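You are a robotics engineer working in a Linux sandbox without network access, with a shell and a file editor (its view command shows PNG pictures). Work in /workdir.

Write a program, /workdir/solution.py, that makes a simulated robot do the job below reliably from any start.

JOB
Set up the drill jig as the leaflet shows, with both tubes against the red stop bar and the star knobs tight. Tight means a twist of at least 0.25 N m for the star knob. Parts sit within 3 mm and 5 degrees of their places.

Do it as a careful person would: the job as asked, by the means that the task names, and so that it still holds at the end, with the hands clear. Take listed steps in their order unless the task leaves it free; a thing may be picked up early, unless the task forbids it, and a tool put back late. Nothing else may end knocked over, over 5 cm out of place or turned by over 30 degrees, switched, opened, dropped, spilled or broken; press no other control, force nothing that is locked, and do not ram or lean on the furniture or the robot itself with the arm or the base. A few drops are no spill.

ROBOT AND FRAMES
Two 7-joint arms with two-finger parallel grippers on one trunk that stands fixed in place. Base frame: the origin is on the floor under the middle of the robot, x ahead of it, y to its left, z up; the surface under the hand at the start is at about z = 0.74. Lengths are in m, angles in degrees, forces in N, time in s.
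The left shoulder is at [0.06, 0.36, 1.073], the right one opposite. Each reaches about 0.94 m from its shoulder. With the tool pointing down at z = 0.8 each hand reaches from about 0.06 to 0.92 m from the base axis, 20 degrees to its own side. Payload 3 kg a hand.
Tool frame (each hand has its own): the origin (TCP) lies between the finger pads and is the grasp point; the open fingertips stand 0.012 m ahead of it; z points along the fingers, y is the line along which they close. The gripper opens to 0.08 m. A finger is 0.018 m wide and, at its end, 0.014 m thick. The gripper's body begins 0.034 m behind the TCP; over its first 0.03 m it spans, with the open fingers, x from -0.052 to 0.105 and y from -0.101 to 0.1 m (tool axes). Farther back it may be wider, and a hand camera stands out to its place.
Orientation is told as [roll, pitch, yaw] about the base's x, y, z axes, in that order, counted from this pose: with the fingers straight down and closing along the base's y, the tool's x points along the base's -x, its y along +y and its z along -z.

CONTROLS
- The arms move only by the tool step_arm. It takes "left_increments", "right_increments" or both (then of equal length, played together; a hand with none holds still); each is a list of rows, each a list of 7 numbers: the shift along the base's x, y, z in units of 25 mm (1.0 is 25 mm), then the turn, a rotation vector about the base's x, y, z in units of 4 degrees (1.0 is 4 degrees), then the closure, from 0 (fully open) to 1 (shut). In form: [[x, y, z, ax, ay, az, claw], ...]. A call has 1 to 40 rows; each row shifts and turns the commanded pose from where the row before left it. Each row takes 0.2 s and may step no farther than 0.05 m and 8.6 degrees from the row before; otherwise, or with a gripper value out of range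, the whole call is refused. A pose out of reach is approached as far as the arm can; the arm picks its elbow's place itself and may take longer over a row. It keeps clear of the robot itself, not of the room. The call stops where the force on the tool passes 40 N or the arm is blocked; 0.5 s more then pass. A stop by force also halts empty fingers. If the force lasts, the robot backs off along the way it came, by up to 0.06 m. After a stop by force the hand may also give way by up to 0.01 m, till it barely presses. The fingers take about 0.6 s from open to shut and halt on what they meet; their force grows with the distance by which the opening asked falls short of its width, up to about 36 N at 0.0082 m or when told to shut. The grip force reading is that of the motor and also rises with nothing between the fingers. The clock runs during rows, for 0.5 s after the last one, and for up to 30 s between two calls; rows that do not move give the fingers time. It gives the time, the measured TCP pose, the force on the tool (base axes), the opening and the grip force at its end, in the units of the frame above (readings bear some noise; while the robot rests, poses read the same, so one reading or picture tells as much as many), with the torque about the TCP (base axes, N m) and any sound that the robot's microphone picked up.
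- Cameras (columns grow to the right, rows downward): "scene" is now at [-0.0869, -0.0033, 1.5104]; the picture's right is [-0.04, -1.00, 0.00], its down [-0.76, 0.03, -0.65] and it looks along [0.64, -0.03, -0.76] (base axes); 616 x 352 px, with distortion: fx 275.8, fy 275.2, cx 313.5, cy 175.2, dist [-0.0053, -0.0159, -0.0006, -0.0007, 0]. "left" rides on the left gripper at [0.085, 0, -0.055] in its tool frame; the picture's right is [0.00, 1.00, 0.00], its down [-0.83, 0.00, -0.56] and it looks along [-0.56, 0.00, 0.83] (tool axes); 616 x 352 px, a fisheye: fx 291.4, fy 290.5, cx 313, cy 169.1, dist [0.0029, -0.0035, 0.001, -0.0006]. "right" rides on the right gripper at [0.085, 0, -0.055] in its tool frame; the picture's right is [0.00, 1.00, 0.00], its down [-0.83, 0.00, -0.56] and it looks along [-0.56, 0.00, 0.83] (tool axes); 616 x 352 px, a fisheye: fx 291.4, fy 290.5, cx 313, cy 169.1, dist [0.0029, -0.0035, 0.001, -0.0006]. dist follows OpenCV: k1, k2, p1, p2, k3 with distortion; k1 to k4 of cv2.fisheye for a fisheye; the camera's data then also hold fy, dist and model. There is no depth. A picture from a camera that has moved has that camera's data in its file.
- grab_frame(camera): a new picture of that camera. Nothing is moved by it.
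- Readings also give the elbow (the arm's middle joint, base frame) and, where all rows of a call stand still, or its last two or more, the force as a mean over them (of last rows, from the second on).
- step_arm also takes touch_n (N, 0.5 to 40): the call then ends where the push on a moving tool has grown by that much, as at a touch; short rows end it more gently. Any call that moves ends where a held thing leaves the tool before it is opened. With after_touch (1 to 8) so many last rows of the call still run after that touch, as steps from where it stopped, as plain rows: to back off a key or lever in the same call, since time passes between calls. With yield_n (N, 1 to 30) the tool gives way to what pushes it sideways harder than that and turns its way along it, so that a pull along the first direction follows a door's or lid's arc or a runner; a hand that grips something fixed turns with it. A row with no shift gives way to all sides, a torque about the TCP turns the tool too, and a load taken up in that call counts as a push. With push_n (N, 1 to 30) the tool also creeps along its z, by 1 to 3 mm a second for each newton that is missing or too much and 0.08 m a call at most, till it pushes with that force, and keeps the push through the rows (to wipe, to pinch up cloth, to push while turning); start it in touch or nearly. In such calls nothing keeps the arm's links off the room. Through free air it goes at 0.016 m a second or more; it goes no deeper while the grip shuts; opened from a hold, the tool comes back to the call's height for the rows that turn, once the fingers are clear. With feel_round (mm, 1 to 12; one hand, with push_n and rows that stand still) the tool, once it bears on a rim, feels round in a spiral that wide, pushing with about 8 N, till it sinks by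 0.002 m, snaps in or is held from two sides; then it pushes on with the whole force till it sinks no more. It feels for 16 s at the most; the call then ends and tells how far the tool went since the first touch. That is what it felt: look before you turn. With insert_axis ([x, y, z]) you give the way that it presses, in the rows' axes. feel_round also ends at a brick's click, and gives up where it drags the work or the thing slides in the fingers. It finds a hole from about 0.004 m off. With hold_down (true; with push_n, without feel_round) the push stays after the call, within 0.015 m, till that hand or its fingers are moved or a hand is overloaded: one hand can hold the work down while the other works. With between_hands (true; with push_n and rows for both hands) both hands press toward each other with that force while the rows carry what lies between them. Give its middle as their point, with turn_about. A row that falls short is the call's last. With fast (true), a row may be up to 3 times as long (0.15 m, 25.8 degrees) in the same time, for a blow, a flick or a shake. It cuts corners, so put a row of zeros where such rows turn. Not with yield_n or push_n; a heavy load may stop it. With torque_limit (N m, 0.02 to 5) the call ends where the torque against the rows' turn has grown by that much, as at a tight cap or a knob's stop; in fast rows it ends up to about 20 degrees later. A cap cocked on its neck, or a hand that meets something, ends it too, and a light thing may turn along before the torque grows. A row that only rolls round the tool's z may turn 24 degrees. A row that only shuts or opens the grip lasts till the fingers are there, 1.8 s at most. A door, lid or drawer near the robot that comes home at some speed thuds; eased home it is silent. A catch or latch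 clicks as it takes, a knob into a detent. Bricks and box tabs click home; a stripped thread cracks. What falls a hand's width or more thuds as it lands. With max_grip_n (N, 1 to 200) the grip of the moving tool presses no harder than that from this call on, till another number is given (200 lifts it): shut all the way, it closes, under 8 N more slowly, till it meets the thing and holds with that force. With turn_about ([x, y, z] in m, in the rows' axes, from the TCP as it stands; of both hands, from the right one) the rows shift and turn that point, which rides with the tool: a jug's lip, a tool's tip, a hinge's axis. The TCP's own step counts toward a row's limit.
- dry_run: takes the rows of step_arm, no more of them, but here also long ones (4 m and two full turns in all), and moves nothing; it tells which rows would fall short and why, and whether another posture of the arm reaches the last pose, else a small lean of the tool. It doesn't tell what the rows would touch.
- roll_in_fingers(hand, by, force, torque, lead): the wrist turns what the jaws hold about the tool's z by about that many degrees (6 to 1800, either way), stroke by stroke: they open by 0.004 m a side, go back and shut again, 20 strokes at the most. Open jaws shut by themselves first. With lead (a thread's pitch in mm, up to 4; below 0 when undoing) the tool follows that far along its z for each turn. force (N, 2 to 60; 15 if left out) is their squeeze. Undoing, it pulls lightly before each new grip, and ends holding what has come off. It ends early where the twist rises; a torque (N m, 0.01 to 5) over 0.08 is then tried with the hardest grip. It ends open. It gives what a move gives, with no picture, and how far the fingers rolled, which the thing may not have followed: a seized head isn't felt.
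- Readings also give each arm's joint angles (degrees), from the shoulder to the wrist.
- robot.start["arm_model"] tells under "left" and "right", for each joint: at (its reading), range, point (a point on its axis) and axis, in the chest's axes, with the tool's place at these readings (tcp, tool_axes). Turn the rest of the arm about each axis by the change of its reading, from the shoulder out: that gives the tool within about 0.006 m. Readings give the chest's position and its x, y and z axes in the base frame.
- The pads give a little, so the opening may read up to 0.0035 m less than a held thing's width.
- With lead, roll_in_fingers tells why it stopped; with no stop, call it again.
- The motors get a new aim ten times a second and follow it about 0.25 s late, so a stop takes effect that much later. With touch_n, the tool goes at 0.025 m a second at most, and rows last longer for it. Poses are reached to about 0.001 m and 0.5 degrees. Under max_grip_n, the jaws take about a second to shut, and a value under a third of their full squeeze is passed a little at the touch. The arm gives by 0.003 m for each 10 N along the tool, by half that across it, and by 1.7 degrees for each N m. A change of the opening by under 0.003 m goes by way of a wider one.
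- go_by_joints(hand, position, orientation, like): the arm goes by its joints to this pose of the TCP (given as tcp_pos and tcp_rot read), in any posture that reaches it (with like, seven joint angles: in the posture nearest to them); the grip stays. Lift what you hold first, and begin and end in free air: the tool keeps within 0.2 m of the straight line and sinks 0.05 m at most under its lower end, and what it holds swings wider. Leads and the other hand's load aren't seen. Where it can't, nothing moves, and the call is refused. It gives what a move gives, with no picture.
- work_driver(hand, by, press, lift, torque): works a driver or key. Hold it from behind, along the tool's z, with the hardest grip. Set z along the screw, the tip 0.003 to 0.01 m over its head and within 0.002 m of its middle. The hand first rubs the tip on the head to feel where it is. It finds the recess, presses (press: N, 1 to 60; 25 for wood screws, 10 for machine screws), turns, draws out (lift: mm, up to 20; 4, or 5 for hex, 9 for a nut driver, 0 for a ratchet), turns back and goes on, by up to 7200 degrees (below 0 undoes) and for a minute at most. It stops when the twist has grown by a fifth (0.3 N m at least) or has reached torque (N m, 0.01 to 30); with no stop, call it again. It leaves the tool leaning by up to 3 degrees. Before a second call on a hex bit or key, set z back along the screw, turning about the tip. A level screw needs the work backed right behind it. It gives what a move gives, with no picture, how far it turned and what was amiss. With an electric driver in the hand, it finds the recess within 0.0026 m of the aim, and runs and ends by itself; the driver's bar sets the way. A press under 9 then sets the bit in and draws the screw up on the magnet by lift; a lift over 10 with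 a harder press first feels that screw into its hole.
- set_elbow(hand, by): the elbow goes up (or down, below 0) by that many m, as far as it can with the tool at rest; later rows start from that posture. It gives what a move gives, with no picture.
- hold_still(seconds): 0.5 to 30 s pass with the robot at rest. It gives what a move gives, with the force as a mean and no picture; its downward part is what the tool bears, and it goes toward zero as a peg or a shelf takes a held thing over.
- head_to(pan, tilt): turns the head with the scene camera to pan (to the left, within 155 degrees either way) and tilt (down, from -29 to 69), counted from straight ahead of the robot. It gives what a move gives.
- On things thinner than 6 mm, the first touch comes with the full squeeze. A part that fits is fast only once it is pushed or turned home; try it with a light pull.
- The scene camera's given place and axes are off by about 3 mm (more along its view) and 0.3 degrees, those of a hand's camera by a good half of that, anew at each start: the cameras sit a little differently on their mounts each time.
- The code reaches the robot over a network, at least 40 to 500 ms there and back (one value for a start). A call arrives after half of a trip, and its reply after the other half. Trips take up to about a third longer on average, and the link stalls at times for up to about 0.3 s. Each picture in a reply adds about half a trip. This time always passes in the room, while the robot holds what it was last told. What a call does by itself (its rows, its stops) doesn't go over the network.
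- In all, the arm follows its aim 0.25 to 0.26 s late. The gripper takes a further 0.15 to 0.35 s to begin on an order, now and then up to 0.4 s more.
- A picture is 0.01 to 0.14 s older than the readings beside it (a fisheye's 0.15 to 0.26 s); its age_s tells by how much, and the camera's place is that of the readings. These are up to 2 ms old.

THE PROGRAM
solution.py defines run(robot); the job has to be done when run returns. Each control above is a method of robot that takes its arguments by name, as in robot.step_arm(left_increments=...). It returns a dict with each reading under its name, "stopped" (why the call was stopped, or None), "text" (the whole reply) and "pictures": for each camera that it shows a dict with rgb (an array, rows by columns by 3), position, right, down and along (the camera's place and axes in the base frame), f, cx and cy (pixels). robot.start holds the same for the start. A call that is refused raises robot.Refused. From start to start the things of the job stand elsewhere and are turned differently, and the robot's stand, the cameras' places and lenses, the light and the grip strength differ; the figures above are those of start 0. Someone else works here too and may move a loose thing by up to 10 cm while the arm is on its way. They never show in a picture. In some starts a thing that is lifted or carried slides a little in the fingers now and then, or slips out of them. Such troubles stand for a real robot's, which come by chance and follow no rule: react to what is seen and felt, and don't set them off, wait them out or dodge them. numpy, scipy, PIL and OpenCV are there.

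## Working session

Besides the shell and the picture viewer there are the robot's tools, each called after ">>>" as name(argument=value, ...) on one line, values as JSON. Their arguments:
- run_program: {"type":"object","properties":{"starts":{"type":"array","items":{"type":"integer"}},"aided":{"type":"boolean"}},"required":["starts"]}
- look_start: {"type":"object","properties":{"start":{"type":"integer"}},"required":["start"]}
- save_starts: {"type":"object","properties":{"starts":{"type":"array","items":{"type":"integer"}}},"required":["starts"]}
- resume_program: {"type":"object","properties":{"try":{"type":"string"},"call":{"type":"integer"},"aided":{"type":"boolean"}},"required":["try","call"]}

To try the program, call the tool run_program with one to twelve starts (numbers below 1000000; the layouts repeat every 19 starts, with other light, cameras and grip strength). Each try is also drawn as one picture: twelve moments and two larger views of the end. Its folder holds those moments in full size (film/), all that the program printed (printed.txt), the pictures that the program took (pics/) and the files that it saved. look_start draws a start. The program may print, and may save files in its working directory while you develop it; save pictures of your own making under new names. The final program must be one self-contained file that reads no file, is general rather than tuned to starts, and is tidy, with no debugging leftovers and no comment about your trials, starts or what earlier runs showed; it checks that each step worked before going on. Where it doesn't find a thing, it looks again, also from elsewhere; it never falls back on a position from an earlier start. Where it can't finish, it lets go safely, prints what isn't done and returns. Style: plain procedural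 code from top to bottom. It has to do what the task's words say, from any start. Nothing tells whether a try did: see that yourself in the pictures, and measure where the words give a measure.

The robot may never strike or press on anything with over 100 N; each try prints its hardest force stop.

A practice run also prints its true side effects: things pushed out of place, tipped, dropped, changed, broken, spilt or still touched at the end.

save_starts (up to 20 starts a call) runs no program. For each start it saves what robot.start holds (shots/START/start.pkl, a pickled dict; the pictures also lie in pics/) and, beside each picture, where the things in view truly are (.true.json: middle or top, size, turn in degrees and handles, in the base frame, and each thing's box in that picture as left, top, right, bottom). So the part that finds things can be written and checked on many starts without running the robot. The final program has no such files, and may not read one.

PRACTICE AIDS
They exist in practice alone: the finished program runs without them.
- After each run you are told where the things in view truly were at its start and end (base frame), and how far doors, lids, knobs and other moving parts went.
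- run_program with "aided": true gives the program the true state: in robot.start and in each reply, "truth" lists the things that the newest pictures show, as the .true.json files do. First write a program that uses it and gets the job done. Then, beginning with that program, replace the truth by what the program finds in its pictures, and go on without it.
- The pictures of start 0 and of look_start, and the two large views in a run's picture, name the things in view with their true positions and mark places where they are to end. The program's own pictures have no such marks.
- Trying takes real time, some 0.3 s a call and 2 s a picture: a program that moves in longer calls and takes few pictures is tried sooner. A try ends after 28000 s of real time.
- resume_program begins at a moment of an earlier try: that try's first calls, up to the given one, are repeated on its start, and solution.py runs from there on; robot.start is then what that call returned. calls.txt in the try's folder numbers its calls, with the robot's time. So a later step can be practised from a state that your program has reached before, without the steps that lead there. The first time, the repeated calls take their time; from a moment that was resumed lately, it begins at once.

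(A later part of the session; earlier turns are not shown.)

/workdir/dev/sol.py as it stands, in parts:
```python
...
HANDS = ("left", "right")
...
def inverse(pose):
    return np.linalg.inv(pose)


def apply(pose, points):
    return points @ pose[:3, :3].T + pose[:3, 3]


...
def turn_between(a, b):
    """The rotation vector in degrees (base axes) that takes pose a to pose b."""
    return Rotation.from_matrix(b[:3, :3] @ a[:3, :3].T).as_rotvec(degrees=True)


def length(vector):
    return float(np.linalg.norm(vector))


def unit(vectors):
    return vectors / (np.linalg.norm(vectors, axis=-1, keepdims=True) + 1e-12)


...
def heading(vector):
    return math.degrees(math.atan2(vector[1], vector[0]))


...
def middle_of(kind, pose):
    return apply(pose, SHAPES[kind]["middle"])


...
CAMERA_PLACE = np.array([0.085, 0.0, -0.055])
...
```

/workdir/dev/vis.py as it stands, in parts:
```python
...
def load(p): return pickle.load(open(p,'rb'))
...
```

```bash
cd /workdir && for d in runs/018_* runs/024_*; do awk -v d=$d '/do_step \(\(star/{on=1} on&&/TRUE in hand star/{t=$0} on&&/touch_n.: 4/{sub(/.*knob /,"",t); l=$0; sub(/.*4} /,"",l); sub(/STOP.*row/,"r",l); sub(/\(.*/,"",l); getline n; sub(/.*roll_in_fingers /,"",n); print substr(d,6), substr(t,1,18), l, "|", substr(n,1,30), substr(n,index(n,"STOP"),40), substr(n,index(n,"{"))}' $d/log.txt; done | cut -c1-250; sed -n '/do_step ((star/,$p' runs/024_start67/log.txt | cut -c1-250 | head -24
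```

```text
018_start21 [-0.3  0.2  0.2] t LP[0.4, 40.6, 102.8][0, 0, 60] F[1.4, -2.5, 0.1] op34.7 g44 r 4  |  LP[0.4, 41.4, 99.2][0, 0, 140  LP[0.4, 41.4, 99.2][0, 0, 140] F[-0.2,  {'fingers rolled': 1180.0, 'strokes': 7}
018_start21 [-1.6  0.6 -0.1] t RP[-0.7, -42.0, 101.8][0, 0, -60] F[-10.5, -1.5, 0.1] op36.0 g45 r 4  |  RP[-0.8, -42.2, 99.1][0, 0, -  RP[-0.8, -42.2, 99.1][0, 0, -90] F[-0.3 {'fingers rolled': 930.0, 'strokes': 6}
018_start23 [ 1.8  1.  -0.1] t RP[0.6, 42.3, 102.5][0, 0, 30] F[0.0, 0.3, 0.4] op35.1 g27 r 4  |  RP[0.4, 42.0, 99.8][0, 0, -90  RP[0.4, 42.0, 99.8][0, 0, -90] F[-0.2,  {'fingers rolled': 1020.0, 'strokes': 7}
018_start23 [ 1.9  1.5 -0.8] t RP[0.9, -41.7, 102.5][0, 0, 30] F[0.4, -0.1, 0.4] op35.7 g27 r 3  |  RP[0.2, -41.8, 100.4][0, 0, -  RP[0.2, -41.8, 100.4][0, 0, -101] F[1.1 {'fingers rolled': 1030.0, 'strokes': 7}
018_start27 [-1.6  0.3 -0.7] t LP[-0.6, 43.0, 102.3][-1, 0, -135] F[-3.3, 4.8, -0.9] op35.2 g20 r 4  |  LP[-1.1, 42.1, 99.1][0, 0, 13  LP[-1.1, 42.1, 99.1][0, 0, 134] F[-0.5, {'fingers rolled': 990.0, 'strokes': 7}
018_start27 [-2.5 -1.5  0.2] t RP[1.1, -41.7, 102.7][0, 0, -135] F[2.6, 1.3, -2.1] op36.4 g21 r 4  |  RP[0.7, -42.4, 98.5][0, 0, -8  RP[0.7, -42.4, 98.5][0, 0, -86] F[-0.6, {'fingers rolled': 1210.0, 'strokes': 7}
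018_start31 [ 1.6 -0.1  0.1] t RP[0.6, 41.5, 101.8][0, 0, -45] F[0.0, -0.9, 0.6] op35.0 g36 r 4  |  RP[0.6, 41.7, 98.3][-1, 0, -8  RP[0.6, 41.7, 98.3][-1, 0, -85] F[-0.5, {'fingers rolled': 940.0, 'strokes': 6}
018_start31 [ 0.3 -1.3 -0.1] t RP[-0.2, -41.1, 102.8][0, 0, -60] F[0.2, -0.3, -0.5] op34.9 g36 r 4  |  RP[0.5, -42.2, 99.7][0, 0, -1  RP[0.5, -42.2, 99.7][0, 0, -101] F[-1.1 {'fingers rolled': 940.0, 'strokes': 6}
018_start41 [ 1.9 -1.8 -0.4] t RP[0.4, 42.5, 102.9][0, 0, -45] F[2.7, 1.6, -1.7] op36.2 g33 r 3  |  RP[0.5, 42.7, 100.1][0, 1, -8  RP[0.5, 42.7, 100.1][0, 1, -85] F[-0.5, {'fingers rolled': 940.0, 'strokes': 6}
018_start41 [ 1.6  0.7 -0.8] t RP[190.5, -252.5, 19.0][0, -30, 45] F[0.3, 0.2, 0.2] op35.7 g33 r 9  |   [831 1617s] set_down  -> {ri   [831 1617s] set_down  -> {right c1.7 w {right c1.7 w35/42 P[661.9, -201.5, 775.0][0, -30, 45]} 
024_start58 [ 0.6 -0.2  0.4] t LP[-0.2, 42.4, 102.6][0, 0, -105] F[1.4, 0.2, -0.3] op36.0 g31 r 4  |  LP[-0.3, 43.7, 99.4][0, 0, 12  LP[-0.3, 43.7, 99.4][0, 0, 124] F[0.6,  {'fingers rolled': 1030.0, 'strokes': 7}
024_start58 [ 1.4 -1.3  0. ] t RP[-0.3, -42.9, 102.8][0, 0, -150] F[-0.2, -0.4, -0.2] op35.7 g31 r 4  |  RP[-0.4, -43.1, 99.0][0, 0, -  RP[-0.4, -43.1, 99.0][0, 0, -91] F[-0.3 {'fingers rolled': 1200.0, 'strokes': 7}
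024_start64 [-0.3  1.8 -0.2] t RP[-0.5, 42.0, 101.9][0, 0, -45] F[-1.0, 0.7, -0.1] op35.2 g28 r 3  |  RP[-0.3, 41.5, 98.7][0, 0, -8  RP[-0.3, 41.5, 98.7][0, 0, -85] F[-0.1, {'fingers rolled': 940.0, 'strokes': 6}
024_start64 [-0.1  1.4  0. ] t RP[-0.5, -41.8, 101.6][0, 0, -45] F[-3.3, -1.0, 1.0] op35.0 g27 r 3  |  RP[0.2, -42.2, 98.1][0, 1, -9  RP[0.2, -42.2, 98.1][0, 1, -95] F[-0.7, {'fingers rolled': 950.0, 'strokes': 6}
024_start66 [ 0.8  0.  -0.5] t LP[-0.9, 42.7, 102.3][0, 0, 60] F[-0.3, 0.8, 0.0] op36.1 g34 r 4  |  LP[-1.3, 42.0, 99.1][0, -1, 1  LP[-1.3, 42.0, 99.1][0, -1, 119] F[1.0, {'fingers rolled': 1200.0, 'strokes': 7}
024_start66 [ 0.1 -1.   0.2] t RP[-0.2, -41.1, 102.8][0, 0, -45] F[2.8, 3.1, -4.4] op34.9 g35 r 3  |  RP[0.5, -41.7, 100.7][-1, 0,   RP[0.5, -41.7, 100.7][-1, 0, -75] F[0.6 {'fingers rolled': 930.0, 'strokes': 6}
024_start67 [-0.3 -1.7 -0.4] t RP[-0.7, 42.3, 102.3][0, 0, 60] F[-0.4, 0.3, -0.4] op35.7 g36 r 3  |  RP[-0.7, 42.2, 98.0][0, 0, -9  RP[-0.7, 42.2, 98.0][0, 0, -91] F[-0.8, {'fingers rolled': 1050.0, 'strokes': 7}
024_start67 [-1.8 -1.8 -0.3] t RP[-0.2, -42.9, 104.1][0, 0, 60] F[-0.6, -0.3, 0.1] op35.3 g37 r 3  |  RP[-0.9, -41.9, 102.1][0, 0,   RP[-0.9, -41.9, 102.1][0, 0, -101] F[0. {'fingers rolled': 1060.0, 'strokes': 7}
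024_start68 [ 0.8  1.  -0. ] t RP[0.1, 42.2, 101.3][0, 0, -150] F[0.3, -1.0, 0.0] op34.9 g30 r 3  |  RP[-0.8, 41.4, 98.2][0, 0, -8  RP[-0.8, 41.4, 98.2][0, 0, -81] F[0.0,  {'fingers rolled': 1190.0, 'strokes': 7}
024_start68 [0.8 0.9 0.5] tilt RP[-0.3, -42.4, 102.2][0, 0, -150] F[0.3, -0.1, -0.4] op34.8 g31 r 4  |  RP[-0.5, -42.4, 97.9][0, -1,   RP[-0.5, -42.4, 97.9][0, -1, -90] F[-1. {'fingers rolled': 1200.0, 'strokes': 7}
024_start70 [ 0.9  0.7 -0.3] t RP[1.0, 43.4, 103.7][0, 0, 45] F[0.2, -0.8, 0.0] op36.3 g22 r 4  |  RP[-0.7, 43.0, 100.7][-1, 0,   RP[-0.7, 43.0, 100.7][-1, 0, -66] F[-0. {'fingers rolled': 1010.0, 'strokes': 7}
024_start70 [1.2 0.6 0.8] tilt RP[0.2, -41.9, 102.2][0, 0, 30] F[-3.5, -1.7, 1.6] op35.2 g24 r 4  |  RP[0.2, -41.1, 99.5][0, 0, -8  RP[0.2, -41.1, 99.5][0, 0, -80] F[-0.1, {'fingers rolled': 1010.0, 'strokes': 7}
024_start71 [-1.5  0.2  1.1] t LP[1.5, 43.8, 103.2][0, 0, -105] F[2.1, 1.8, -4.2] op36.1 g30 r 3  |  LP[-2.5, 39.1, 116.5][0, 0, - STOP the grip shut on nothing {'fingers  {'fingers rolled': 140.0, 'strokes': 2}
024_start73 [-1.7 -1.2  0. ] t RP[-0.5, 42.6, 102.0][0, 0, -45] F[-4.1, -2.5, 1.3] op35.4 g26 r 4  |  RP[-0.4, 42.6, 99.0][0, 0, -8  RP[-0.4, 42.6, 99.0][0, 0, -85] F[0.1,  {'fingers rolled': 940.0, 'strokes': 6}
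024_start74 [-2.6  0.7 -0.4] t RP[1.3, 41.0, 101.7][0, 0, 120] F[2.3, -1.5, -3.1] op34.6 g43 r 4  |  RP[0.7, 41.8, 98.2][1, 0, -71  RP[0.7, 41.8, 98.2][1, 0, -71] F[0.4, 0 {'fingers rolled': 1090.0, 'strokes': 7}
024_start74 [-2.1  0.2  0.1] t RP[0.7, -42.0, 102.1][0, 0, 120] F[4.2, 1.4, -1.5] op34.8 g43 r 3  |  RP[0.7, -42.1, 99.2][0, 0, -9  RP[0.7, -42.1, 99.2][0, 0, -91] F[0.3,  {'fingers rolled': 1110.0, 'strokes': 7}
024_start75 [ 1.6  0.9 -0.8] t RP[0.3, 42.2, 102.1][0, 0, 90] F[-0.3, -0.3, -0.5] op34.8 g44 r 4  |  RP[0.2, 42.3, 98.9][0, 1, -80  RP[0.2, 42.3, 98.9][0, 1, -80] F[0.3, - {'fingers rolled': 1070.0, 'strokes': 7}
024_start75 [1.7 0.6 0.6] tilt RP[0.2, -41.7, 102.8][0, 0, 75] F[-0.5, 0.4, -0.5] op34.9 g44 r 4  |  RP[0.3, -40.9, 99.2][-1, 0, -  RP[0.3, -40.9, 99.2][-1, 0, -95] F[-0.4 {'fingers rolled': 1070.0, 'strokes': 7}
[463 861s] do_step ((star knob, 0, 42, 58.7, 0))
 [467 867s] refit strap 1 moved [-0.3  0.4  0. ] [ 0.   0.  -0.7] score 1.01 P[568.4, 43.7, 799.0][0, 0, 89]
 [467 867s] plan  -> (0.762, star knob:looseP[386.2, -196.6, 740.2][0, 0, 12], {right c0.8 w35/55 P[386.2, -196.6, 775.7][0, 0, -18]}, {right c0.0 w35/42 P[568.6, 43.2, 850.5][0, 0, 60]}, True) 
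 [467 867s] move_part 
   [471 873s] refit star knob 1 moved [-0.6  0.9  0. ] [-0.  -0.  -0.6] score 0.86 P[385.6, -195.7, 740.2][0, 0, 11]
   [476 886s] step_arm {'touch_n': 5} RP[-182.8, -196.0, 19.0][0, 0, -19] F[0.6, 0.3, 0.0] op54.7 g0  
  [479 891s] pick_up  -> P[-0.0, 0.0, 36.3][-180, 0, -90] 
   [480 891s] TRUE in hand star knob [-2.1  0.3 -0.6] tilt 0 yaw -169.0 op35.7
   [482 898s] carry  -> True 
   [483 898s] TRUE in hand star knob [-0.3 -1.7 -0.4] tilt 1 yaw -90.0 op35.7
   [488 904s] step_arm {'touch_n': 4} RP[-0.7, 42.3, 102.3][0, 0, 60] F[-0.4, 0.3, -0.4] op35.7 g36 STOP stopped in row 3 (right hand): touch 
   [489 970s] roll_in_fingers  RP[-0.7, 42.2, 98.0][0, 0, -91] F[-0.8, -0.6, -0.6] op55.3 g0  {'fingers rolled': 1050.0, 'strokes': 7}
   [490 1037s] roll_in_fingers  RP[-0.5, 41.8, 95.6][0, 1, -91] F[0.4, -1.1, -0.1] op55.3 g0  {'fingers rolled': 900.0, 'strokes': 6}
   [491 1087s] roll_in_fingers  RP[-0.7, 41.9, 94.3][1, 0, 75] F[-0.2, -0.8, -0.1] op55.5 g0 STOP the twist at the wrist rose to the torque asked for {'fingers rolled': 389.0, 'strokes': 5}
  [491 1087s] put_in_place  -> True 
  [495 1092s] refit star knob 1 moved [-0.6 -0.3  0. ] [-0.   0.  41.5] score 0.75 P[568.1, 42.9, 815.0][0, 0, 12]
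 [495 1092s] move_part  -> True 
  [500 1105s] step_arm {'touch_n': 5} RP[-1.0, 42.0, 93.1][0, 0, 60] F[0.1, 1.0, 0.5] op55.5 g0  
  [503 1123s] roll_in_fingers  RP[-0.4, 42.3, 94.0][0, 0, 46] F[-0.2, -0.2, 0.4] op55.3 g0 STOP the twist at the wrist rose to the torque asked for {'fingers rolled': 1.0, 'strokes': 2}
 [504 1124s] try_tightness  -> True 
[504 1124s] do_step  -> True 
[504 1124s] do_step ((star knob, 0, -42, 58.7, 0))
 [504 1124s] plan  -> (1.55, star knob:looseP[390.5, -391.2, 740.2][0, 0, 5], {right c1.5 w35/55 P[390.5, -391.2, 775.7][0, 0, -160]}, {right c0.0 w35/42 P[568.7, -40.8, 850.3][0, 0, 60]}, True) 
 [504 1124s] move_part 
```

```bash
cd /workdir && cat dev/show.py dev/t24.py; ls runs/024_start71/ | tail -32 | tr '\n' ' '; ls runs/024_start71/pics | tail -5; grep -n "^59[0-3]" runs/024_start71/calls.txt | cut -c1-400
```

```text
"""show.py out.png file.pkl ... : draws the fitted pose on saved pictures"""
import sys, pickle, numpy as np, cv2
from vis import tile
import sol as S
def restore(d):
    S.world.clear(); S.world.update(d['world'])
    return [S.analyse(dict(p)) for p in d['pics']]
def draw(p, items, scale=1.5):
    im = cv2.resize(np.ascontiguousarray(p['rgb'][:, :, ::-1]), None, fx=scale, fy=scale, interpolation=cv2.INTER_CUBIC)
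    for kind, pose, col in items:
        _, px, _, _ = S.seen_edges(p, S.SHAPES[kind], pose)
        for u, v in px:
            cv2.circle(im, (int((u + .5) * scale), int((v + .5) * scale)), 1, col, -1)
    return im
if __name__ == '__main__':
    ims = []
    for f in sys.argv[2:]:
        d = pickle.load(open(f, 'rb'))
        for p in restore(d):
            items = [(d['thing']['kind'], d['pose'], (0, 255, 0))] if 'thing' in d else [(t['kind'], t['pose'], (0, 255, 0)) for t in d.get('found', [])]
            im = draw(p, items); cv2.putText(im, f.split('/')[-1] + ' %.2f' % d.get('score', 0), (5, 18), 0, 0.6, (0, 255, 255), 2); ims.append(im)
    cv2.imwrite(sys.argv[1], tile(ims, 2))
import sys, pickle, numpy as np, cv2
import sol as S
from show import restore
from t23 import FILES, truth_of
from vis import tile
def crop(p, c, half=45, scale=2.6, items=()):
    u,v=S.project(p,np.array(c))
    M=np.array([[scale,0,-(u-half)*scale],[0,scale,-(v-half)*scale]],float)
    n=int(2*half*scale)
    im=cv2.warpAffine(np.ascontiguousarray(p['rgb'][:,:,::-1]),M,(n,n),flags=cv2.INTER_CUBIC)
    for kind,pose,col in items:
        _,px,_,_=S.seen_edges(p,S.SHAPES[kind],pose)
        for a,b in px: cv2.circle(im,(int((a-u+half)*scale),int((b-v+half)*scale)),1,col,-1)
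    return im
if __name__=='__main__':
    ims=[]
    for i in map(int,sys.argv[2:]):
        d=pickle.load(open(FILES[i],'rb')); pics=restore(d); tr,place=truth_of(d)
        for p in pics:
            im=crop(p,tr['centre'],45 if S.SHAPES[d['kind']]['radius']<0.04 else 75, 2.6 if S.SHAPES[d['kind']]['radius']<0.04 else 1.56); cv2.putText(im,'%d %s'%(i,d['kind']),(3,14),0,0.45,(0,255,255),1); ims.append(im)
    cv2.imwrite(sys.argv[1],tile(ims,6))
refit_443.pkl refit_468.pkl refit_472.pkl refit_476.pkl refit_505.pkl refit_509.pkl refit_525.pkl refit_529.pkl refit_551.pkl refit_563.pkl refit_567.pkl refit_571.pkl refit_607.pkl solution.py survey_092.pkl survey_650.pkl survey_730.pkl survey_810.pkl world_00_call92.pkl world_01_call122.pkl world_02_call150.pkl world_03_call178.pkl world_04_call249.pkl world_05_call276.pkl world_06_call316.pkl world_07_call357.pkl world_08_call385.pkl world_09_call409.pkl world_10_call435.pkl world_11_call468.pkl world_12_call505.pkl world_13_call563.pkl 900_left.png
905_left.json
905_left.png
909_left.json
909_left.png
590:590 1035.5 s step_arm
591:591 1036.7 s step_arm
592:592 1061.5 s roll_in_fingers
593:593 1062.9 s step_arm
```

```bash
cd /workdir/dev && cat > t33.py <<'EOF'
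import sys, glob, pickle, numpy as np, collections
from sol import *
rows = collections.defaultdict(list)
for run in sorted(glob.glob('../runs/024_*') + glob.glob('../runs/018_*')):
    plate = None
    for f in sorted(glob.glob(run + '/refit_*.pkl')):
        d = pickle.load(open(f, 'rb')); kind = d['thing']['kind']
        w = d['world']
        if plate is None:
            plate = w['plate']; true = np.array([round((plate[0,3]-0.02)/0.05)*0.05+0.02, round(plate[1,3]/0.05)*0.05])
            print(run[8:], 'plate err', np.round((plate[:2,3]-true)*1000,1), 'yaw %.2f' % heading(plate[:3,0]), 'z %.1f' % (plate[2,3]*1000), 'bias R', np.round(w['bias']['right'][:3,3]*1000,1))
        if len(d['pics']) != 1 or d['score'] < 0.5: continue
        m = middle_of(kind, d['pose'])
        tr = [t for t in d['truth'] if kind.split()[-1] in t['name'].split()[-1] and length(np.array(t['centre']) - m) < 0.006]
        if not tr or m[2] > 0.768: continue
        p = d['pics'][0]
        err = (m - tr[0]['centre'])[:2]
        if p['camera'] == 'right': err = err - w['bias']['right'][:2,3]
        away = unit((m - p['pose'][:3,3])[:2]); side = np.array([-away[1], away[0]])
        rows[kind].append(np.r_[err @ away, err @ side, err] * 1000)
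for k, v in rows.items():
    v = np.array(v); print(k, len(v), 'away/side/x/y mean', np.round(v.mean(0), 2), 'sd', np.round(v.std(0), 2))
EOF
OMP_NUM_THREADS=1 python3 t33.py
```

```text
018_start21 plate err [-0.8  0.8] yaw -0.03 z 756.0 bias R [-1.5  0.9 -0.1]
018_start23 plate err [ 1.1 -0.3] yaw 0.04 z 755.8 bias R [ 1.2 -0.4 -0.3]
018_start27 plate err [1.4 0.1] yaw -0.08 z 756.0 bias R [ 2.1 -0.5 -0.1]
018_start31 plate err [ 1.1 -0.6] yaw -0.06 z 756.1 bias R [ 1.5 -0.9  0. ]
018_start41 plate err [1.5 0.1] yaw -0.06 z 756.1 bias R [2.  0.6 0.1]
018_start44 plate err [-0.9  1.1] yaw -0.06 z 756.1 bias R [-0.9  1.7 -0. ]
024_start58 plate err [ 0.  -1.2] yaw 0.09 z 756.0 bias R [-0.1 -2.   0. ]
024_start62 plate err [ 0.5 -1.5] yaw 0.13 z 756.1 bias R [ 0.5 -1.9 -0.1]
024_start64 plate err [-0.2 -0.8] yaw -0.18 z 756.0 bias R [-0.3 -1.5 -0.1]
024_start66 plate err [1.4 0.2] yaw 0.01 z 756.2 bias R [1.7 0.6 0.3]
024_start67 plate err [-1.3  1.3] yaw 0.08 z 756.2 bias R [-2.2  0.8  0.1]
024_start68 plate err [-1.5  0.7] yaw -0.10 z 756.1 bias R [-2.2  0.   0. ]
024_start70 plate err [1.1 0.3] yaw 0.09 z 756.2 bias R [1.6 0.5 0. ]
024_start71 plate err [-1.1 -0.4] yaw -0.08 z 756.0 bias R [-1.8 -0.3  0.1]
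024_start72 plate err [0.3 1.5] yaw -0.20 z 756.1 bias R [0.1 1.7 0.1]
024_start73 plate err [-0.1  1.4] yaw -0.11 z 756.0 bias R [-0.4  1.7  0.1]
024_start74 plate err [ 0.6 -1.2] yaw 0.11 z 756.0 bias R [ 1.4 -1.4  0.1]
024_start75 plate err [1.1 1.4] yaw -0.01 z 756.1 bias R [1.1 1.7 0. ]
saddle 76 away/side/x/y mean [ 0.28  0.44  0.15 -0.1 ] sd [1.07 0.87 1.16 0.89]
stop bar 24 away/side/x/y mean [ 0.46  0.42  0.22 -0.17] sd [0.84 0.96 1.09 0.87]
strap 41 away/side/x/y mean [ 0.12  0.27  0.26 -0.08] sd [1.1  0.98 1.09 1.  ]
black bush 39 away/side/x/y mean [ 0.24  0.22  0.12 -0.01] sd [0.97 0.7  0.91 0.84]
brass bush 36 away/side/x/y mean [-0.1   0.47 -0.36 -0.2 ] sd [0.88 0.67 0.77 0.83]
star knob 35 away/side/x/y mean [-0.39  0.04 -0.32  0.06] sd [1.07 0.69 0.99 0.83]
tube 13 away/side/x/y mean [-0.65  0.15  0.24 -0.17] sd [0.89 0.79 0.96 0.93]
```

```bash
cd /workdir/dev && cat > t34.py <<'EOF'
import sys, glob, pickle, numpy as np, collections
from sol import *
for run in sorted(glob.glob('../runs/024_*') + glob.glob('../runs/018_*')):
    rows = {h: [] for h in HANDS}
    for f in sorted(glob.glob(run + '/hand_*.pkl')):
        d = pickle.load(open(f, 'rb')); kind = d['kind']; w = d['world']; hand = d['pics'][0]['camera']
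        if kind in ('star knob',): continue
        tool = inverse(w['bias'][hand]) @ d['tool']
        m = middle_of(kind, tool @ d['held'])
        tr = [t for t in d['truth'] if kind.split()[-1] in t['name'].split()[-1] and length(np.array(t['centre']) - m) < 0.006]
        if not tr: continue
        err = m - tr[-1]['centre']; y = tool[:3, 1]
        rows[hand].append(np.r_[y[:2], err @ y * 1000, m[:2]])
    plate = w['plate']; true = np.array([round((plate[0,3]-0.02)/0.05)*0.05+0.02, round(plate[1,3]/0.05)*0.05])
    out = run[8:]
    for h in HANDS:
        v = np.array(rows[h]); pe = (plate[:2,3] - true - w['bias'][h][:2,3]) * 1000
        if len(v) < 4: continue
        c = np.linalg.lstsq(v[:, :2], v[:, 2], rcond=None)[0]
        out += ' | %s n%2d plate err %s reading err %s resid %.2f' % (h[0], len(v), np.round(pe, 1), np.round(c, 1), (v[:, :2] @ c - v[:, 2]).std())
    print(out)
EOF
OMP_NUM_THREADS=1 python3 t34.py; cat ../src/20_camera.py | sed -n 1,75p
```

```text
018_start21 | l n12 plate err [-0.8  0.8] reading err [-0.2 -0.2] resid 0.27 | r n14 plate err [ 0.7 -0.1] reading err [-0.1  0. ] resid 0.32
018_start23 | l n14 plate err [ 1.1 -0.3] reading err [ 0.3 -0.1] resid 0.17 | r n14 plate err [-0.1  0.2] reading err [-0.  -0.1] resid 0.28
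018_start27 | l n14 plate err [1.4 0.1] reading err [-0.1  0.1] resid 0.23 | r n14 plate err [-0.6  0.6] reading err [-0.2 -0.1] resid 0.24
018_start31 | l n10 plate err [ 1.1 -0.6] reading err [-0.  -0.2] resid 0.22 | r n22 plate err [-0.4  0.3] reading err [-0.  0.] resid 0.27
018_start41 | l n17 plate err [1.5 0.1] reading err [-0.1 -0.1] resid 0.30 | r n10 plate err [-0.5 -0.5] reading err [-0.2  0.1] resid 0.16
018_start44 | l n 7 plate err [-0.9  1.1] reading err [0.4 0.2] resid 0.25
024_start58 | l n20 plate err [ 0.  -1.2] reading err [-0.2  0.1] resid 0.26 | r n 6 plate err [0.1 0.8] reading err [ 0.1 -0.1] resid 0.14
024_start62 | l n20 plate err [ 0.5 -1.5] reading err [0.3 0. ] resid 0.31 | r n 4 plate err [-0.   0.4] reading err [ 0.3 -0.3] resid 0.16
024_start64 | l n18 plate err [-0.2 -0.8] reading err [0.1 0. ] resid 0.28 | r n 8 plate err [0.1 0.7] reading err [-0.3  0.2] resid 0.31
024_start66 | l n19 plate err [1.4 0.2] reading err [-0.1  0. ] resid 0.29 | r n 9 plate err [-0.2 -0.4] reading err [-0.1 -0.2] resid 0.26
024_start67 | l n14 plate err [-1.3  1.3] reading err [ 0.3 -0. ] resid 0.29 | r n12 plate err [0.9 0.5] reading err [-0.2 -0.1] resid 0.27
024_start68 | l n20 plate err [-1.5  0.7] reading err [-0.   0.2] resid 0.28 | r n15 plate err [0.6 0.7] reading err [-0. -0.] resid 0.23
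024_start70 | l n23 plate err [1.1 0.3] reading err [0.1 0. ] resid 0.35 | r n10 plate err [-0.5 -0.2] reading err [-0.1  0.1] resid 0.24
024_start71 | l n22 plate err [-1.1 -0.4] reading err [-0.1 -0. ] resid 0.33 | r n 4 plate err [ 0.7 -0.1] reading err [ 0.1 -0.3] resid 0.16
024_start72 | l n16 plate err [0.3 1.5] reading err [0.1 0. ] resid 0.25 | r n 4 plate err [ 0.1 -0.2] reading err [ 0.  -0.1] resid 0.04
024_start73 | l n10 plate err [-0.1  1.4] reading err [-0.1  0.1] resid 0.28 | r n16 plate err [ 0.3 -0.3] reading err [ 0.1 -0.1] resid 0.26
024_start74 | l n18 plate err [ 0.6 -1.2] reading err [0.2 0. ] resid 0.41 | r n10 plate err [-0.8  0.2] reading err [0.1 0. ] resid 0.23
024_start75 | l n18 plate err [1.1 1.4] reading err [ 0.1 -0.1] resid 0.30 | r n12 plate err [-0.  -0.3] reading err [-0.   0.2] resid 0.28
# ---------------------------------------------------------------------------- pictures

def project(picture, points):
    """Pixel places of points given in the base frame."""
    x, y, z = np.moveaxis((points - picture["pose"][:3, 3]) @ picture["pose"][:3, :3], -1, 0)
    k = picture["dist"]
    if picture["model"] == "fisheye":
        off = np.hypot(x, y) + 1e-12
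        theta = np.arctan2(off, z)
        t2 = theta * theta
        scale = theta * (1 + t2 * (k[0] + t2 * (k[1] + t2 * (k[2] + t2 * k[3])))) / off
        u, v = x * scale, y * scale
    else:
        a, b = x / np.maximum(z, MM), y / np.maximum(z, MM)
        r2 = np.minimum(a * a + b * b, 3)
        scale = 1 + r2 * (k[0] + r2 * (k[1] + r2 * k[4]))
        u = a * scale + 2 * k[2] * a * b + k[3] * (r2 + 2 * a * a)
        v = b * scale + k[2] * (r2 + 2 * b * b) + 2 * k[3] * a * b
    return np.stack([picture["cx"] + picture["f"] * u, picture["cy"] + picture["fy"] * v], -1)


def sample(image, pixels, how=cv2.INTER_LINEAR):
    """The image's values at pixel places of any layout; zero outside the image."""
    flat = pixels.reshape(-1, 2).astype(np.float32)
    padded = np.vstack([flat, np.zeros((-len(flat) % 256, 2), np.float32)]).reshape(-1, 256, 2)
    values = cv2.remap(image, padded, None, how)
    return values.reshape(-1, *image.shape[2:])[:len(flat)].reshape(*pixels.shape[:-1], *image.shape[2:])


def silhouette(picture, solids, pose, grow=0):
    mask = np.zeros(picture["rgb"].shape[:2], np.uint8)
    for solid in solids:
        half = len(solid["corners"]) // 2
        ends = [np.arange(2 * half), np.r_[np.roll(np.arange(half), 1), np.roll(np.arange(half), 1) + half]]
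        corners = apply(pose, solid["corners"])
        lines = [(corners[ends[0]], corners[ends[1]]), (corners[:half], corners[half:])]
        points = np.vstack([a + (b - a) * s for a, b in lines for s in np.arange(6) / 6])
        points = points[(points - picture["pose"][:3, 3]) @ picture["pose"][:3, 2] > 0]
        if len(points):
            cv2.fillConvexPoly(mask, cv2.convexHull(np.round(project(picture, points) * 8).astype(np.int32)), 1, shift=3)
    if grow:
        mask = cv2.dilate(mask, cv2.getStructuringElement(cv2.MORPH_ELLIPSE, (2 * grow + 1,) * 2))
    return mask > 0


def develop(raw, camera):
    """A picture with its corrected pose, its edge and colour maps, and the area free of the hand."""
    picture = {key: raw[key] for key in ("rgb", "f", "fy", "cx", "cy", "dist", "model")}
    given = np.eye(4)
    given[:3] = np.array([raw["right"], raw["down"], raw["along"], raw["position"]]).T
    picture.update(camera=camera, given=given, pose=world["bias"][camera] @ given @ world["mount"][camera])
    rows, columns = np.indices(raw["rgb"].shape[:2])
    free = (np.minimum(rows, rows.max() - rows) > 3) & (np.minimum(columns, columns.max() - columns) > 3)
    if camera in HANDS:
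        free &= np.hypot(columns - raw["cx"], rows - raw["cy"]) < raw["f"]
        free &= ~silhouette(picture, fingers(opening(camera)) + HAND_BODY[:1], tool_pose(camera), 3)
    picture["free"] = free.astype(np.float32)
    return analyse(picture)


def edge_map(tone):
    """Edges as vectors of twice their normal's angle, of a length from 0 to 1."""
    soft = cv2.GaussianBlur(tone, (0, 0), 0.6)
    gx, gy = (cv2.Sobel(soft, cv2.CV_32F, *order) / 8 for order in ((1, 0), (0, 1)))
    tensor = np.dstack([(gx * gx - gy * gy).sum(2), (2 * gx * gy).sum(2), (gx * gx + gy * gy).sum(2)])
    tensor = cv2.GaussianBlur(tensor, (0, 0), 0.8)
    return tensor[..., :2] / (tensor[..., 2:] + 25)


def analyse(picture):
    rgb = picture["rgb"].astype(np.float32)
    # Changes of hue count for more than changes of brightness, which may be mere shadows.
    tone = 100 * np.log(rgb + 25)
    picture["tone"] = 3 * tone - 2 * tone.mean(2, keepdims=True)
    picture["edges"] = edge_map(picture["tone"]) * picture["free"][..., None]
```

```bash
cd /workdir/dev && cat > t35.py <<'EOF'
import sys, glob, pickle, numpy as np, collections
from sol import *
for run in ['../runs/024_start72', '../runs/024_start68']:
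    for f in sorted(glob.glob(run + '/hand_*.pkl'))[:22:2]:
        d = pickle.load(open(f, 'rb')); w = d['world']; p = d['pics'][0]; hand = p['camera']
        tool = inverse(w['bias'][hand]) @ d['tool']
        rel = inverse(tool) @ p['given']
        print(hand, 'yaw %4.0f' % heading(-tool[:3, 0]), 'cam in tool', np.round(rel[:3, 3] * 1000, 2), 'base diff', np.round((p['given'][:3, 3] - apply(tool, CAMERA_PLACE)) * 1000, 2), np.round(Rotation.from_matrix(rel[:3, :3]).as_euler('xyz', degrees=True), 2))
    for h in HANDS: print(h, 'mount', np.round(w['mount'][h][:3, 3] * 1000, 2), np.round(turn_between(np.eye(4), w['mount'][h]), 2))
EOF
OMP_NUM_THREADS=1 python3 t35.py;  sed -n 75,219p ../src/20_camera.py
```

```text
left yaw  -65 cam in tool [ 85.71   0.68 -54.45] base diff [ 0.31  0.93 -0.55] [-3.424e+01  2.000e-02  9.002e+01]
left yaw -143 cam in tool [ 85.99  -0.51 -54.3 ] base diff [ 0.49  1.   -0.7 ] [-3.419e+01  2.000e-02  9.001e+01]
left yaw  -17 cam in tool [ 84.97   1.2  -54.66] base diff [ 0.38  1.14 -0.34] [-34.18   0.    90.08]
left yaw  -21 cam in tool [ 85.25   0.73 -54.45] base diff [ 0.03  0.78 -0.55] [-3.419e+01  2.000e-02  9.005e+01]
left yaw  -11 cam in tool [ 85.07   1.17 -54.65] base diff [ 0.16  1.16 -0.35] [-34.2   -0.    90.06]
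right yaw   44 cam in tool [ 85.33  -0.24 -54.  ] base diff [-0.07 -0.4  -1.  ] [-3.418e+01  6.000e-02  9.007e+01]
right yaw   90 cam in tool [ 8.549e+01 -1.000e-02 -5.380e+01] base diff [ 0.   -0.49 -1.2 ] [-3.419e+01  1.000e-02  9.003e+01]
left yaw  -27 cam in tool [ 85.07   1.13 -54.34] base diff [ 0.46  1.04 -0.65] [-3.425e+01  2.000e-02  9.005e+01]
left yaw  -36 cam in tool [ 85.33   0.75 -54.45] base diff [ 0.17  0.8  -0.55] [-3.423e+01  1.000e-02  9.005e+01]
left yaw -166 cam in tool [ 85.57  -0.93 -54.4 ] base diff [ 0.32  1.04 -0.6 ] [-3.425e+01 -2.000e-02  9.001e+01]
left mount [ 2.57 -0.04 -1.88] [-0.01  0.   -0.01]
right mount [-0.42  1.33 -0.04] [-0.07 -0.02 -0.01]
left yaw -164 cam in tool [ 83.73  -1.   -54.19] base diff [-1.49  0.63 -0.8 ] [-3.42e+01 -5.00e-02  9.00e+01]
left yaw  147 cam in tool [ 83.93   0.65 -54.47] base diff [-1.25  0.03 -0.54] [-3.428e+01 -6.000e-02  9.005e+01]
left yaw  -35 cam in tool [ 86.3   -0.67 -54.4 ] base diff [-1.44  0.2  -0.6 ] [-3.411e+01  5.000e-02  9.002e+01]
left yaw -176 cam in tool [ 83.82  -0.25 -54.3 ] base diff [-1.19  0.17 -0.7 ] [-3.423e+01 -7.000e-02  8.999e+01]
left yaw  -74 cam in tool [ 85.51  -1.22 -53.7 ] base diff [-1.31  0.14 -1.31] [-3.410e+01 -6.000e-02  9.002e+01]
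left yaw   -0 cam in tool [ 8.657e+01  2.000e-02 -5.437e+01] base diff [-1.56  0.02 -0.66] [-34.16   0.11  90.  ]
left yaw -150 cam in tool [ 83.58  -0.87 -54.3 ] base diff [-1.66  0.04 -0.7 ] [-3.421e+01 -4.000e-02  8.998e+01]
right yaw   90 cam in tool [ 84.8   -0.65 -53.4 ] base diff [ 0.65  0.2  -1.6 ] [-3.430e+01  7.000e-02  9.001e+01]
right yaw   90 cam in tool [ 84.8   -0.74 -53.3 ] base diff [ 0.75  0.2  -1.7 ] [-3.429e+01  8.000e-02  8.999e+01]
right yaw   90 cam in tool [ 84.8   -0.58 -53.7 ] base diff [ 0.59  0.2  -1.3 ] [-3.429e+01 -1.000e-02  9.001e+01]
left yaw    0 cam in tool [ 86.59   0.34 -54.1 ] base diff [-1.6   0.33 -0.9 ] [-3.42e+01  8.00e-02  9.00e+01]
left mount [-0.24  0.28 -1.32] [-0.08 -0.02  0.  ]
right mount [ 0.32  2.99 -4.23] [-0.06  0.07  0.03]
    picture["edges"] = edge_map(picture["tone"]) * picture["free"][..., None]

    # Colours are measured against the bench's wood, which takes out the light and the colour cast.
    logs = np.log(cv2.GaussianBlur(rgb, (0, 0), 0.8) + 6)
    colour = np.dstack([logs[..., 0] - logs[..., 1], logs[..., 1] - logs[..., 2], logs.mean(2)])
    wood = ((np.abs(colour[..., 0] - 0.27) < 0.17) & (np.abs(colour[..., 1] - 0.45) < 0.25)
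            & (colour[..., 2] > 3.8) & (picture["free"] > 0))
    if wood.mean() > 0.08:
        world["wood"][picture["camera"]] = np.median(colour[wood], axis=0)
    reference = world["wood"].get(picture["camera"], np.array([0.25, 0.42, 4.6]))
    picture["colour"] = (colour - reference).astype(np.float32)
    return picture


def ramp(values, zero, one):
    return np.clip((values - zero) / (one - zero), 0, 1)


def colour_map(picture, name):
    """How much each pixel looks like the named material, from 0 to 1."""
    if name not in picture:
        red, yellow, light = np.moveaxis(picture["colour"], -1, 0)
        plain = ramp(np.abs(red + 0.15), 0.35, 0.22) * ramp(yellow, -0.6, -0.48)
        grey = plain * ramp(yellow, -0.06, -0.2)
        picture[name] = picture["free"] * {
            "not wood": lambda: 1 - ramp(np.abs(red), 0.16, 0.08) * ramp(np.abs(yellow), 0.22, 0.12),
            "red": lambda: ramp(red, 0.25, 0.45),
            "blue": lambda: ramp(red, -0.5, -0.7) * ramp(yellow, -0.4, -0.55),
            "grey": lambda: grey,
            "steel": lambda: grey * ramp(light, -0.95, -0.6),
            "white": lambda: grey * ramp(light, -0.05, 0.15),
            "black": lambda: plain * ramp(light, -0.35, -0.6) * ramp(yellow, 0.0, -0.15),
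            "brass": lambda: ramp(yellow - 0.8 * red.clip(0), 0.04, 0.09) * ramp(np.abs(red), 0.3, 0.2),
        }[name]().astype(np.float32)
    return picture[name]


# ---------------------------------------------------------------------------- fitting shapes to pictures

def seen_edges(picture, form, pose, cover=()):
    """The shape's edge points in view: places, pixels, outward pixel normals, and which lie on the outline."""
    eye = picture["pose"][:3, 3]
    local_eye = apply(inverse(pose), eye)
    front_a, front_b = (np.sum((local_eye - form["points"]) * form[face], 1) > 0 for face in ("face_a", "face_b"))
    chosen = np.nonzero(np.where(form["smooth"], front_a != front_b, front_a | front_b))[0]
    chosen = chosen[~hidden(form["solids"], local_eye, form["points"][chosen])]
    points = apply(pose, form["points"][chosen])
    keep = np.ones(len(points), bool)
    for other, other_pose in cover:
        back = inverse(other_pose)
        keep &= ~hidden(other["solids"], apply(back, eye), apply(back, points))
    chosen, points = chosen[keep], points[keep]
    pixels = project(picture, points)
    along = project(picture, points + form["ways"][chosen] @ pose[:3, :3].T * 0.2 * MM) - pixels
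    normals = unit(np.c_[-along[:, 1], along[:, 0]])
    outward = (form["face_a"][chosen] + form["face_b"][chosen]) @ pose[:3, :3].T
    flip = np.sum((project(picture, points + outward * 0.2 * MM) - pixels) * normals, 1) < 0
    normals[flip] *= -1
    return points, pixels, normals, (front_a != front_b)[chosen]


def nearest_edges(picture, pixels, normals, reach):
    """How far along each normal the picture's edge lies, and how far it can be trusted."""
    steps = np.arange(-reach - 1, reach + 1.01, 0.5)
    line = pixels[:, None] + steps[None, :, None] * normals[:, None]
    across = np.c_[-normals[:, 1], normals[:, 0]][:, None]
    profile = sum(sample(picture["tone"], line + s * across, cv2.INTER_CUBIC) for s in (-1, 0, 1)) / 3
    slope = np.linalg.norm(profile[:, 2:] - profile[:, :-2], axis=2)
    middle = slope[:, 1:-1]
    merit = middle * (middle >= slope[:, 2:]) * (middle >= slope[:, :-2]) * np.exp(-0.5 * (steps[2:-2] / reach) ** 2)
    best, row = merit.argmax(1), np.arange(len(pixels))
    before, peak, after = slope[row, best], slope[row, best + 1], slope[row, best + 2]
    offset = steps[best + 2] + 0.25 * np.clip((before - after) / (before - 2 * peak + after - 1e-6), -1, 1)
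    usable = sample(picture["free"], pixels + offset[:, None] * normals) > 0.99
    return offset, ramp(peak, 2, 14) * usable * (merit.max(1) > 0)


def edge_equations(picture, form, pose, reach, cover):
    """Weighted equations between small shifts of the shape's points and the edges in the picture."""
    points, pixels, normals, _ = seen_edges(picture, form, pose, cover)
    usable = sample(picture["free"], pixels) > 0.99 if len(points) else np.zeros(0, bool)
    if not usable.any():
        return np.zeros((0, 3)), np.zeros((0, 3)), np.zeros(0), np.zeros(0)
    points, pixels, normals = points[usable], pixels[usable], normals[usable]
    offset, trust = nearest_edges(picture, pixels, normals, reach)
    gains = np.stack([np.sum((project(picture, points + step * 0.1 * MM) - pixels) * normals, 1) * 10
                      for step in np.eye(3)], 1)
    return points, gains, offset, trust


def motion_gains(points, gains, centre, axes):
    """Pixels per millimetre along, and per degree about, three axes through a centre."""
    return np.c_[gains @ axes, np.cross(points - centre, gains) @ axes / MM * math.radians(1)]


def moved(pose, centre, axes, motion):
    return shift(*(centre + axes @ motion[:3] * MM)) @ spin(np.radians(axes @ motion[3:])) @ shift(*-centre) @ pose


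def solve(rows, offset, trust, reach, spread, so_far):
    """One robust step; spread tells how far each unknown may be expected to move in all."""
    stiffness = np.diag(4 / (np.asarray(spread, float) + 1e-4) ** 2)
    step = np.zeros(len(so_far))
    for scale in (reach, reach / 2, reach / 4, reach / 4):
        weighted = rows.T * (trust / (1 + ((offset - rows @ step) / scale) ** 2))
        step = np.linalg.solve(weighted @ rows + stiffness, weighted @ offset - stiffness @ so_far)
    return step


def align(pictures, form, pose, spread, reaches=(4, 3, 2, 2), axes=np.eye(3), cover=()):
    """Moves the pose onto the edges in the pictures. Spread: mm along and degrees about the axes."""
    total = np.zeros(6)
    for reach in reaches:
        centre = apply(pose, form["middle"])
        points, gains, offset, trust = (np.concatenate(part) for part in
                                        zip(*[edge_equations(p, form, pose, reach, cover) for p in pictures]))
        step = solve(motion_gains(points, gains, centre, axes), offset, trust, reach, spread, total)
        pose = moved(pose, centre, axes, step)
        total += step
    return pose


def edge_match(picture, pixels, normals):
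    """How plainly the picture has an edge across each normal at its pixel, from -1 to 1."""
    doubled = np.c_[normals[:, 0] ** 2 - normals[:, 1] ** 2, 2 * normals[:, 0] * normals[:, 1]]
    return np.sum(sample(picture["edges"], pixels) * doubled, -1)


def likeness(picture, form, pose, material, offsets=np.zeros((1, 3)), cover=()):
    """For each offset of the pose: how well the edges agree, the colour inside and outside, and the share in view."""
    _, pixels, normals, outline = seen_edges(picture, form, pose, cover)
    if outline.sum() < 8:
        return np.zeros((4, len(offsets)))
    if len(offsets) > 1:
        pixels, normals, outline = (part[::len(outline) // 120 + 1] for part in (pixels, normals, outline))
    centre = apply(pose, form["middle"])
    pixels = pixels + (project(picture, centre + offsets) - project(picture, centre))[:, None]
    weight = np.where(outline, 1.0, 0.5) * (sample(picture["free"], pixels) > 0.99)
    edge = np.sum(edge_match(picture, pixels, normals) * weight, 1) / (weight.sum(1) + 5)
    paint = colour_map(picture, material)
    share = weight * outline
    inner, outer = (np.sum(sample(paint, pixels + s * normals) * share, 1) / (share.sum(1) + 3) for s in (-2.5, 3.0))
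    return np.array([edge, inner, outer, (weight > 0).mean(1)])
```

```bash
cd /workdir && cp -r src /tmp/src_v2 && grep -n "bias\|given" src/*.py dev/trace.py dev/resume.py dev/drop.py dev/t17.py dev/t32.py | cut -c1-170; cat dev/ed.py; cat dev/resume.py dev/drop.py
```

```text
src/10_geometry.py:5:matrices in metres; shapes are given in millimetres.
src/20_camera.py:4:    """Pixel places of points given in the base frame."""
src/20_camera.py:49:    given = np.eye(4)
src/20_camera.py:50:    given[:3] = np.array([raw["right"], raw["down"], raw["along"], raw["position"]]).T
src/20_camera.py:51:    picture.update(camera=camera, given=given, pose=world["bias"][camera] @ given @ world["mount"][camera])
src/30_arm.py:14:    return world["bias"][hand] @ pose @ DOWN
src/30_arm.py:166:    """Goes to the pose by the joints, in a posture like the given one."""
src/30_arm.py:168:    aim = inverse(world["bias"][hand]) @ pose @ DOWN
src/40_setup.py:35:            picture["pose"] = picture["given"] @ world["mount"][hand]
src/40_setup.py:83:            world["bias"][hand] = shift(*(world["plate"][:3, 3] - plate[:3, 3]))
src/70_job.py:20:                 bias={camera: np.eye(4) for camera in cameras}, mount={camera: np.eye(4) for camera in cameras},
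dev/trace.py:67:def _slim(p): return {k: p[k] for k in ("rgb", "f", "fy", "cx", "cy", "dist", "model", "camera", "given", "pose", "free")}
def sub(path, old, new):
    path = '/workdir/src/' + path if not path.startswith('/') else path
    s = open(path).read()
    assert s.count(old) == 1, (path, old, s.count(old))
    open(path, 'w').write(s.replace(old, new))
"""resume.py world_NN_callC.pkl [steps] [extra.py ...]: builds a solution.py that goes on from that state"""
import sys, base64, re, subprocess, zlib
import pickle
f = sys.argv[1]; w = pickle.load(open(f, 'rb')); w = w.get('world', w)
n = sum(t['state'] == 'fitted' for t in w['things']); call = int(re.search(r'(\d+)\.pkl', f)[1]); count = int(sys.argv[2]) if len(sys.argv) > 2 else 99
blob = base64.b64encode(zlib.compress(pickle.dumps(w))).decode()
open('/tmp/resume_block.py', 'w').write(f'''

import base64, zlib
def get_ready(robot):
    world.update(pickle.loads(zlib.decompress(base64.b64decode("{blob}"))), robot=robot, reading=robot.start)
    world["maps"] = height_maps(world["things"]); _T["calls"] = {call}
    return True
def fetch_out_early(): pass
_ALL = list(STEPS)
def run(robot):
    get_ready(robot)
    try:
        if missing_parts(): take_stock()
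        for step in _ALL[{n}:{n + count}]:
            if not do_step(step): print("Not done", step); break
    except Exception: _say(traceback.format_exc()); raise
    for hand in HANDS: park(hand)
    _say("END")
''')
subprocess.run(['/workdir/dev/build.sh', 'dev/trace.py', *sys.argv[3:], '/tmp/resume_block.py'])
print('resume at call', call)


# ======================================================================== practice drops
_D = {"armed": False, "rng": None, "done": set(), "p": DROP_P}
_carry2, _glide2 = carry, glide
def carry(kind, held, put, pose):
    if _D["rng"] is None: _D["rng"] = np.random.default_rng(int(abs(world["mount"]["left"][0, 3]) * 1e9) + DROP_SEED)
    n = len(parts("fitted"))
    _D["armed"] = n not in _D["done"] and _D["rng"].random() < _D["p"] and (DROP_KINDS is None or kind in DROP_KINDS)
    _D["done"].add(n)
    try: return _carry2(kind, held, put, pose)
    finally: _D["armed"] = False
def glide(hand, *poses, **k):
    if not (_D["armed"] and len(poses) > 10): return _glide2(hand, *poses, **k)
    _D["armed"] = False; rng = _D["rng"]
    i = int(rng.integers(DROP_FROM, len(poses) - 2))
    last = poses[i] @ turn("y", rng.uniform(-25, 25)) @ turn("x", rng.uniform(-12, 12))
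    if not _glide2(hand, *poses[:i], shift(z=0.012) @ last): return False
    set_opening(hand, 0.08); _glide2(hand, shift(z=0.03) @ tool_pose(hand)); world["claw"][hand] = 1.0; play(hand, [row(hand)] * 2)
    _say("DROPPED at row", i, _rel(hand))
    world["reading"] = dict(world["reading"], stopped="practice drop")
    return False
```

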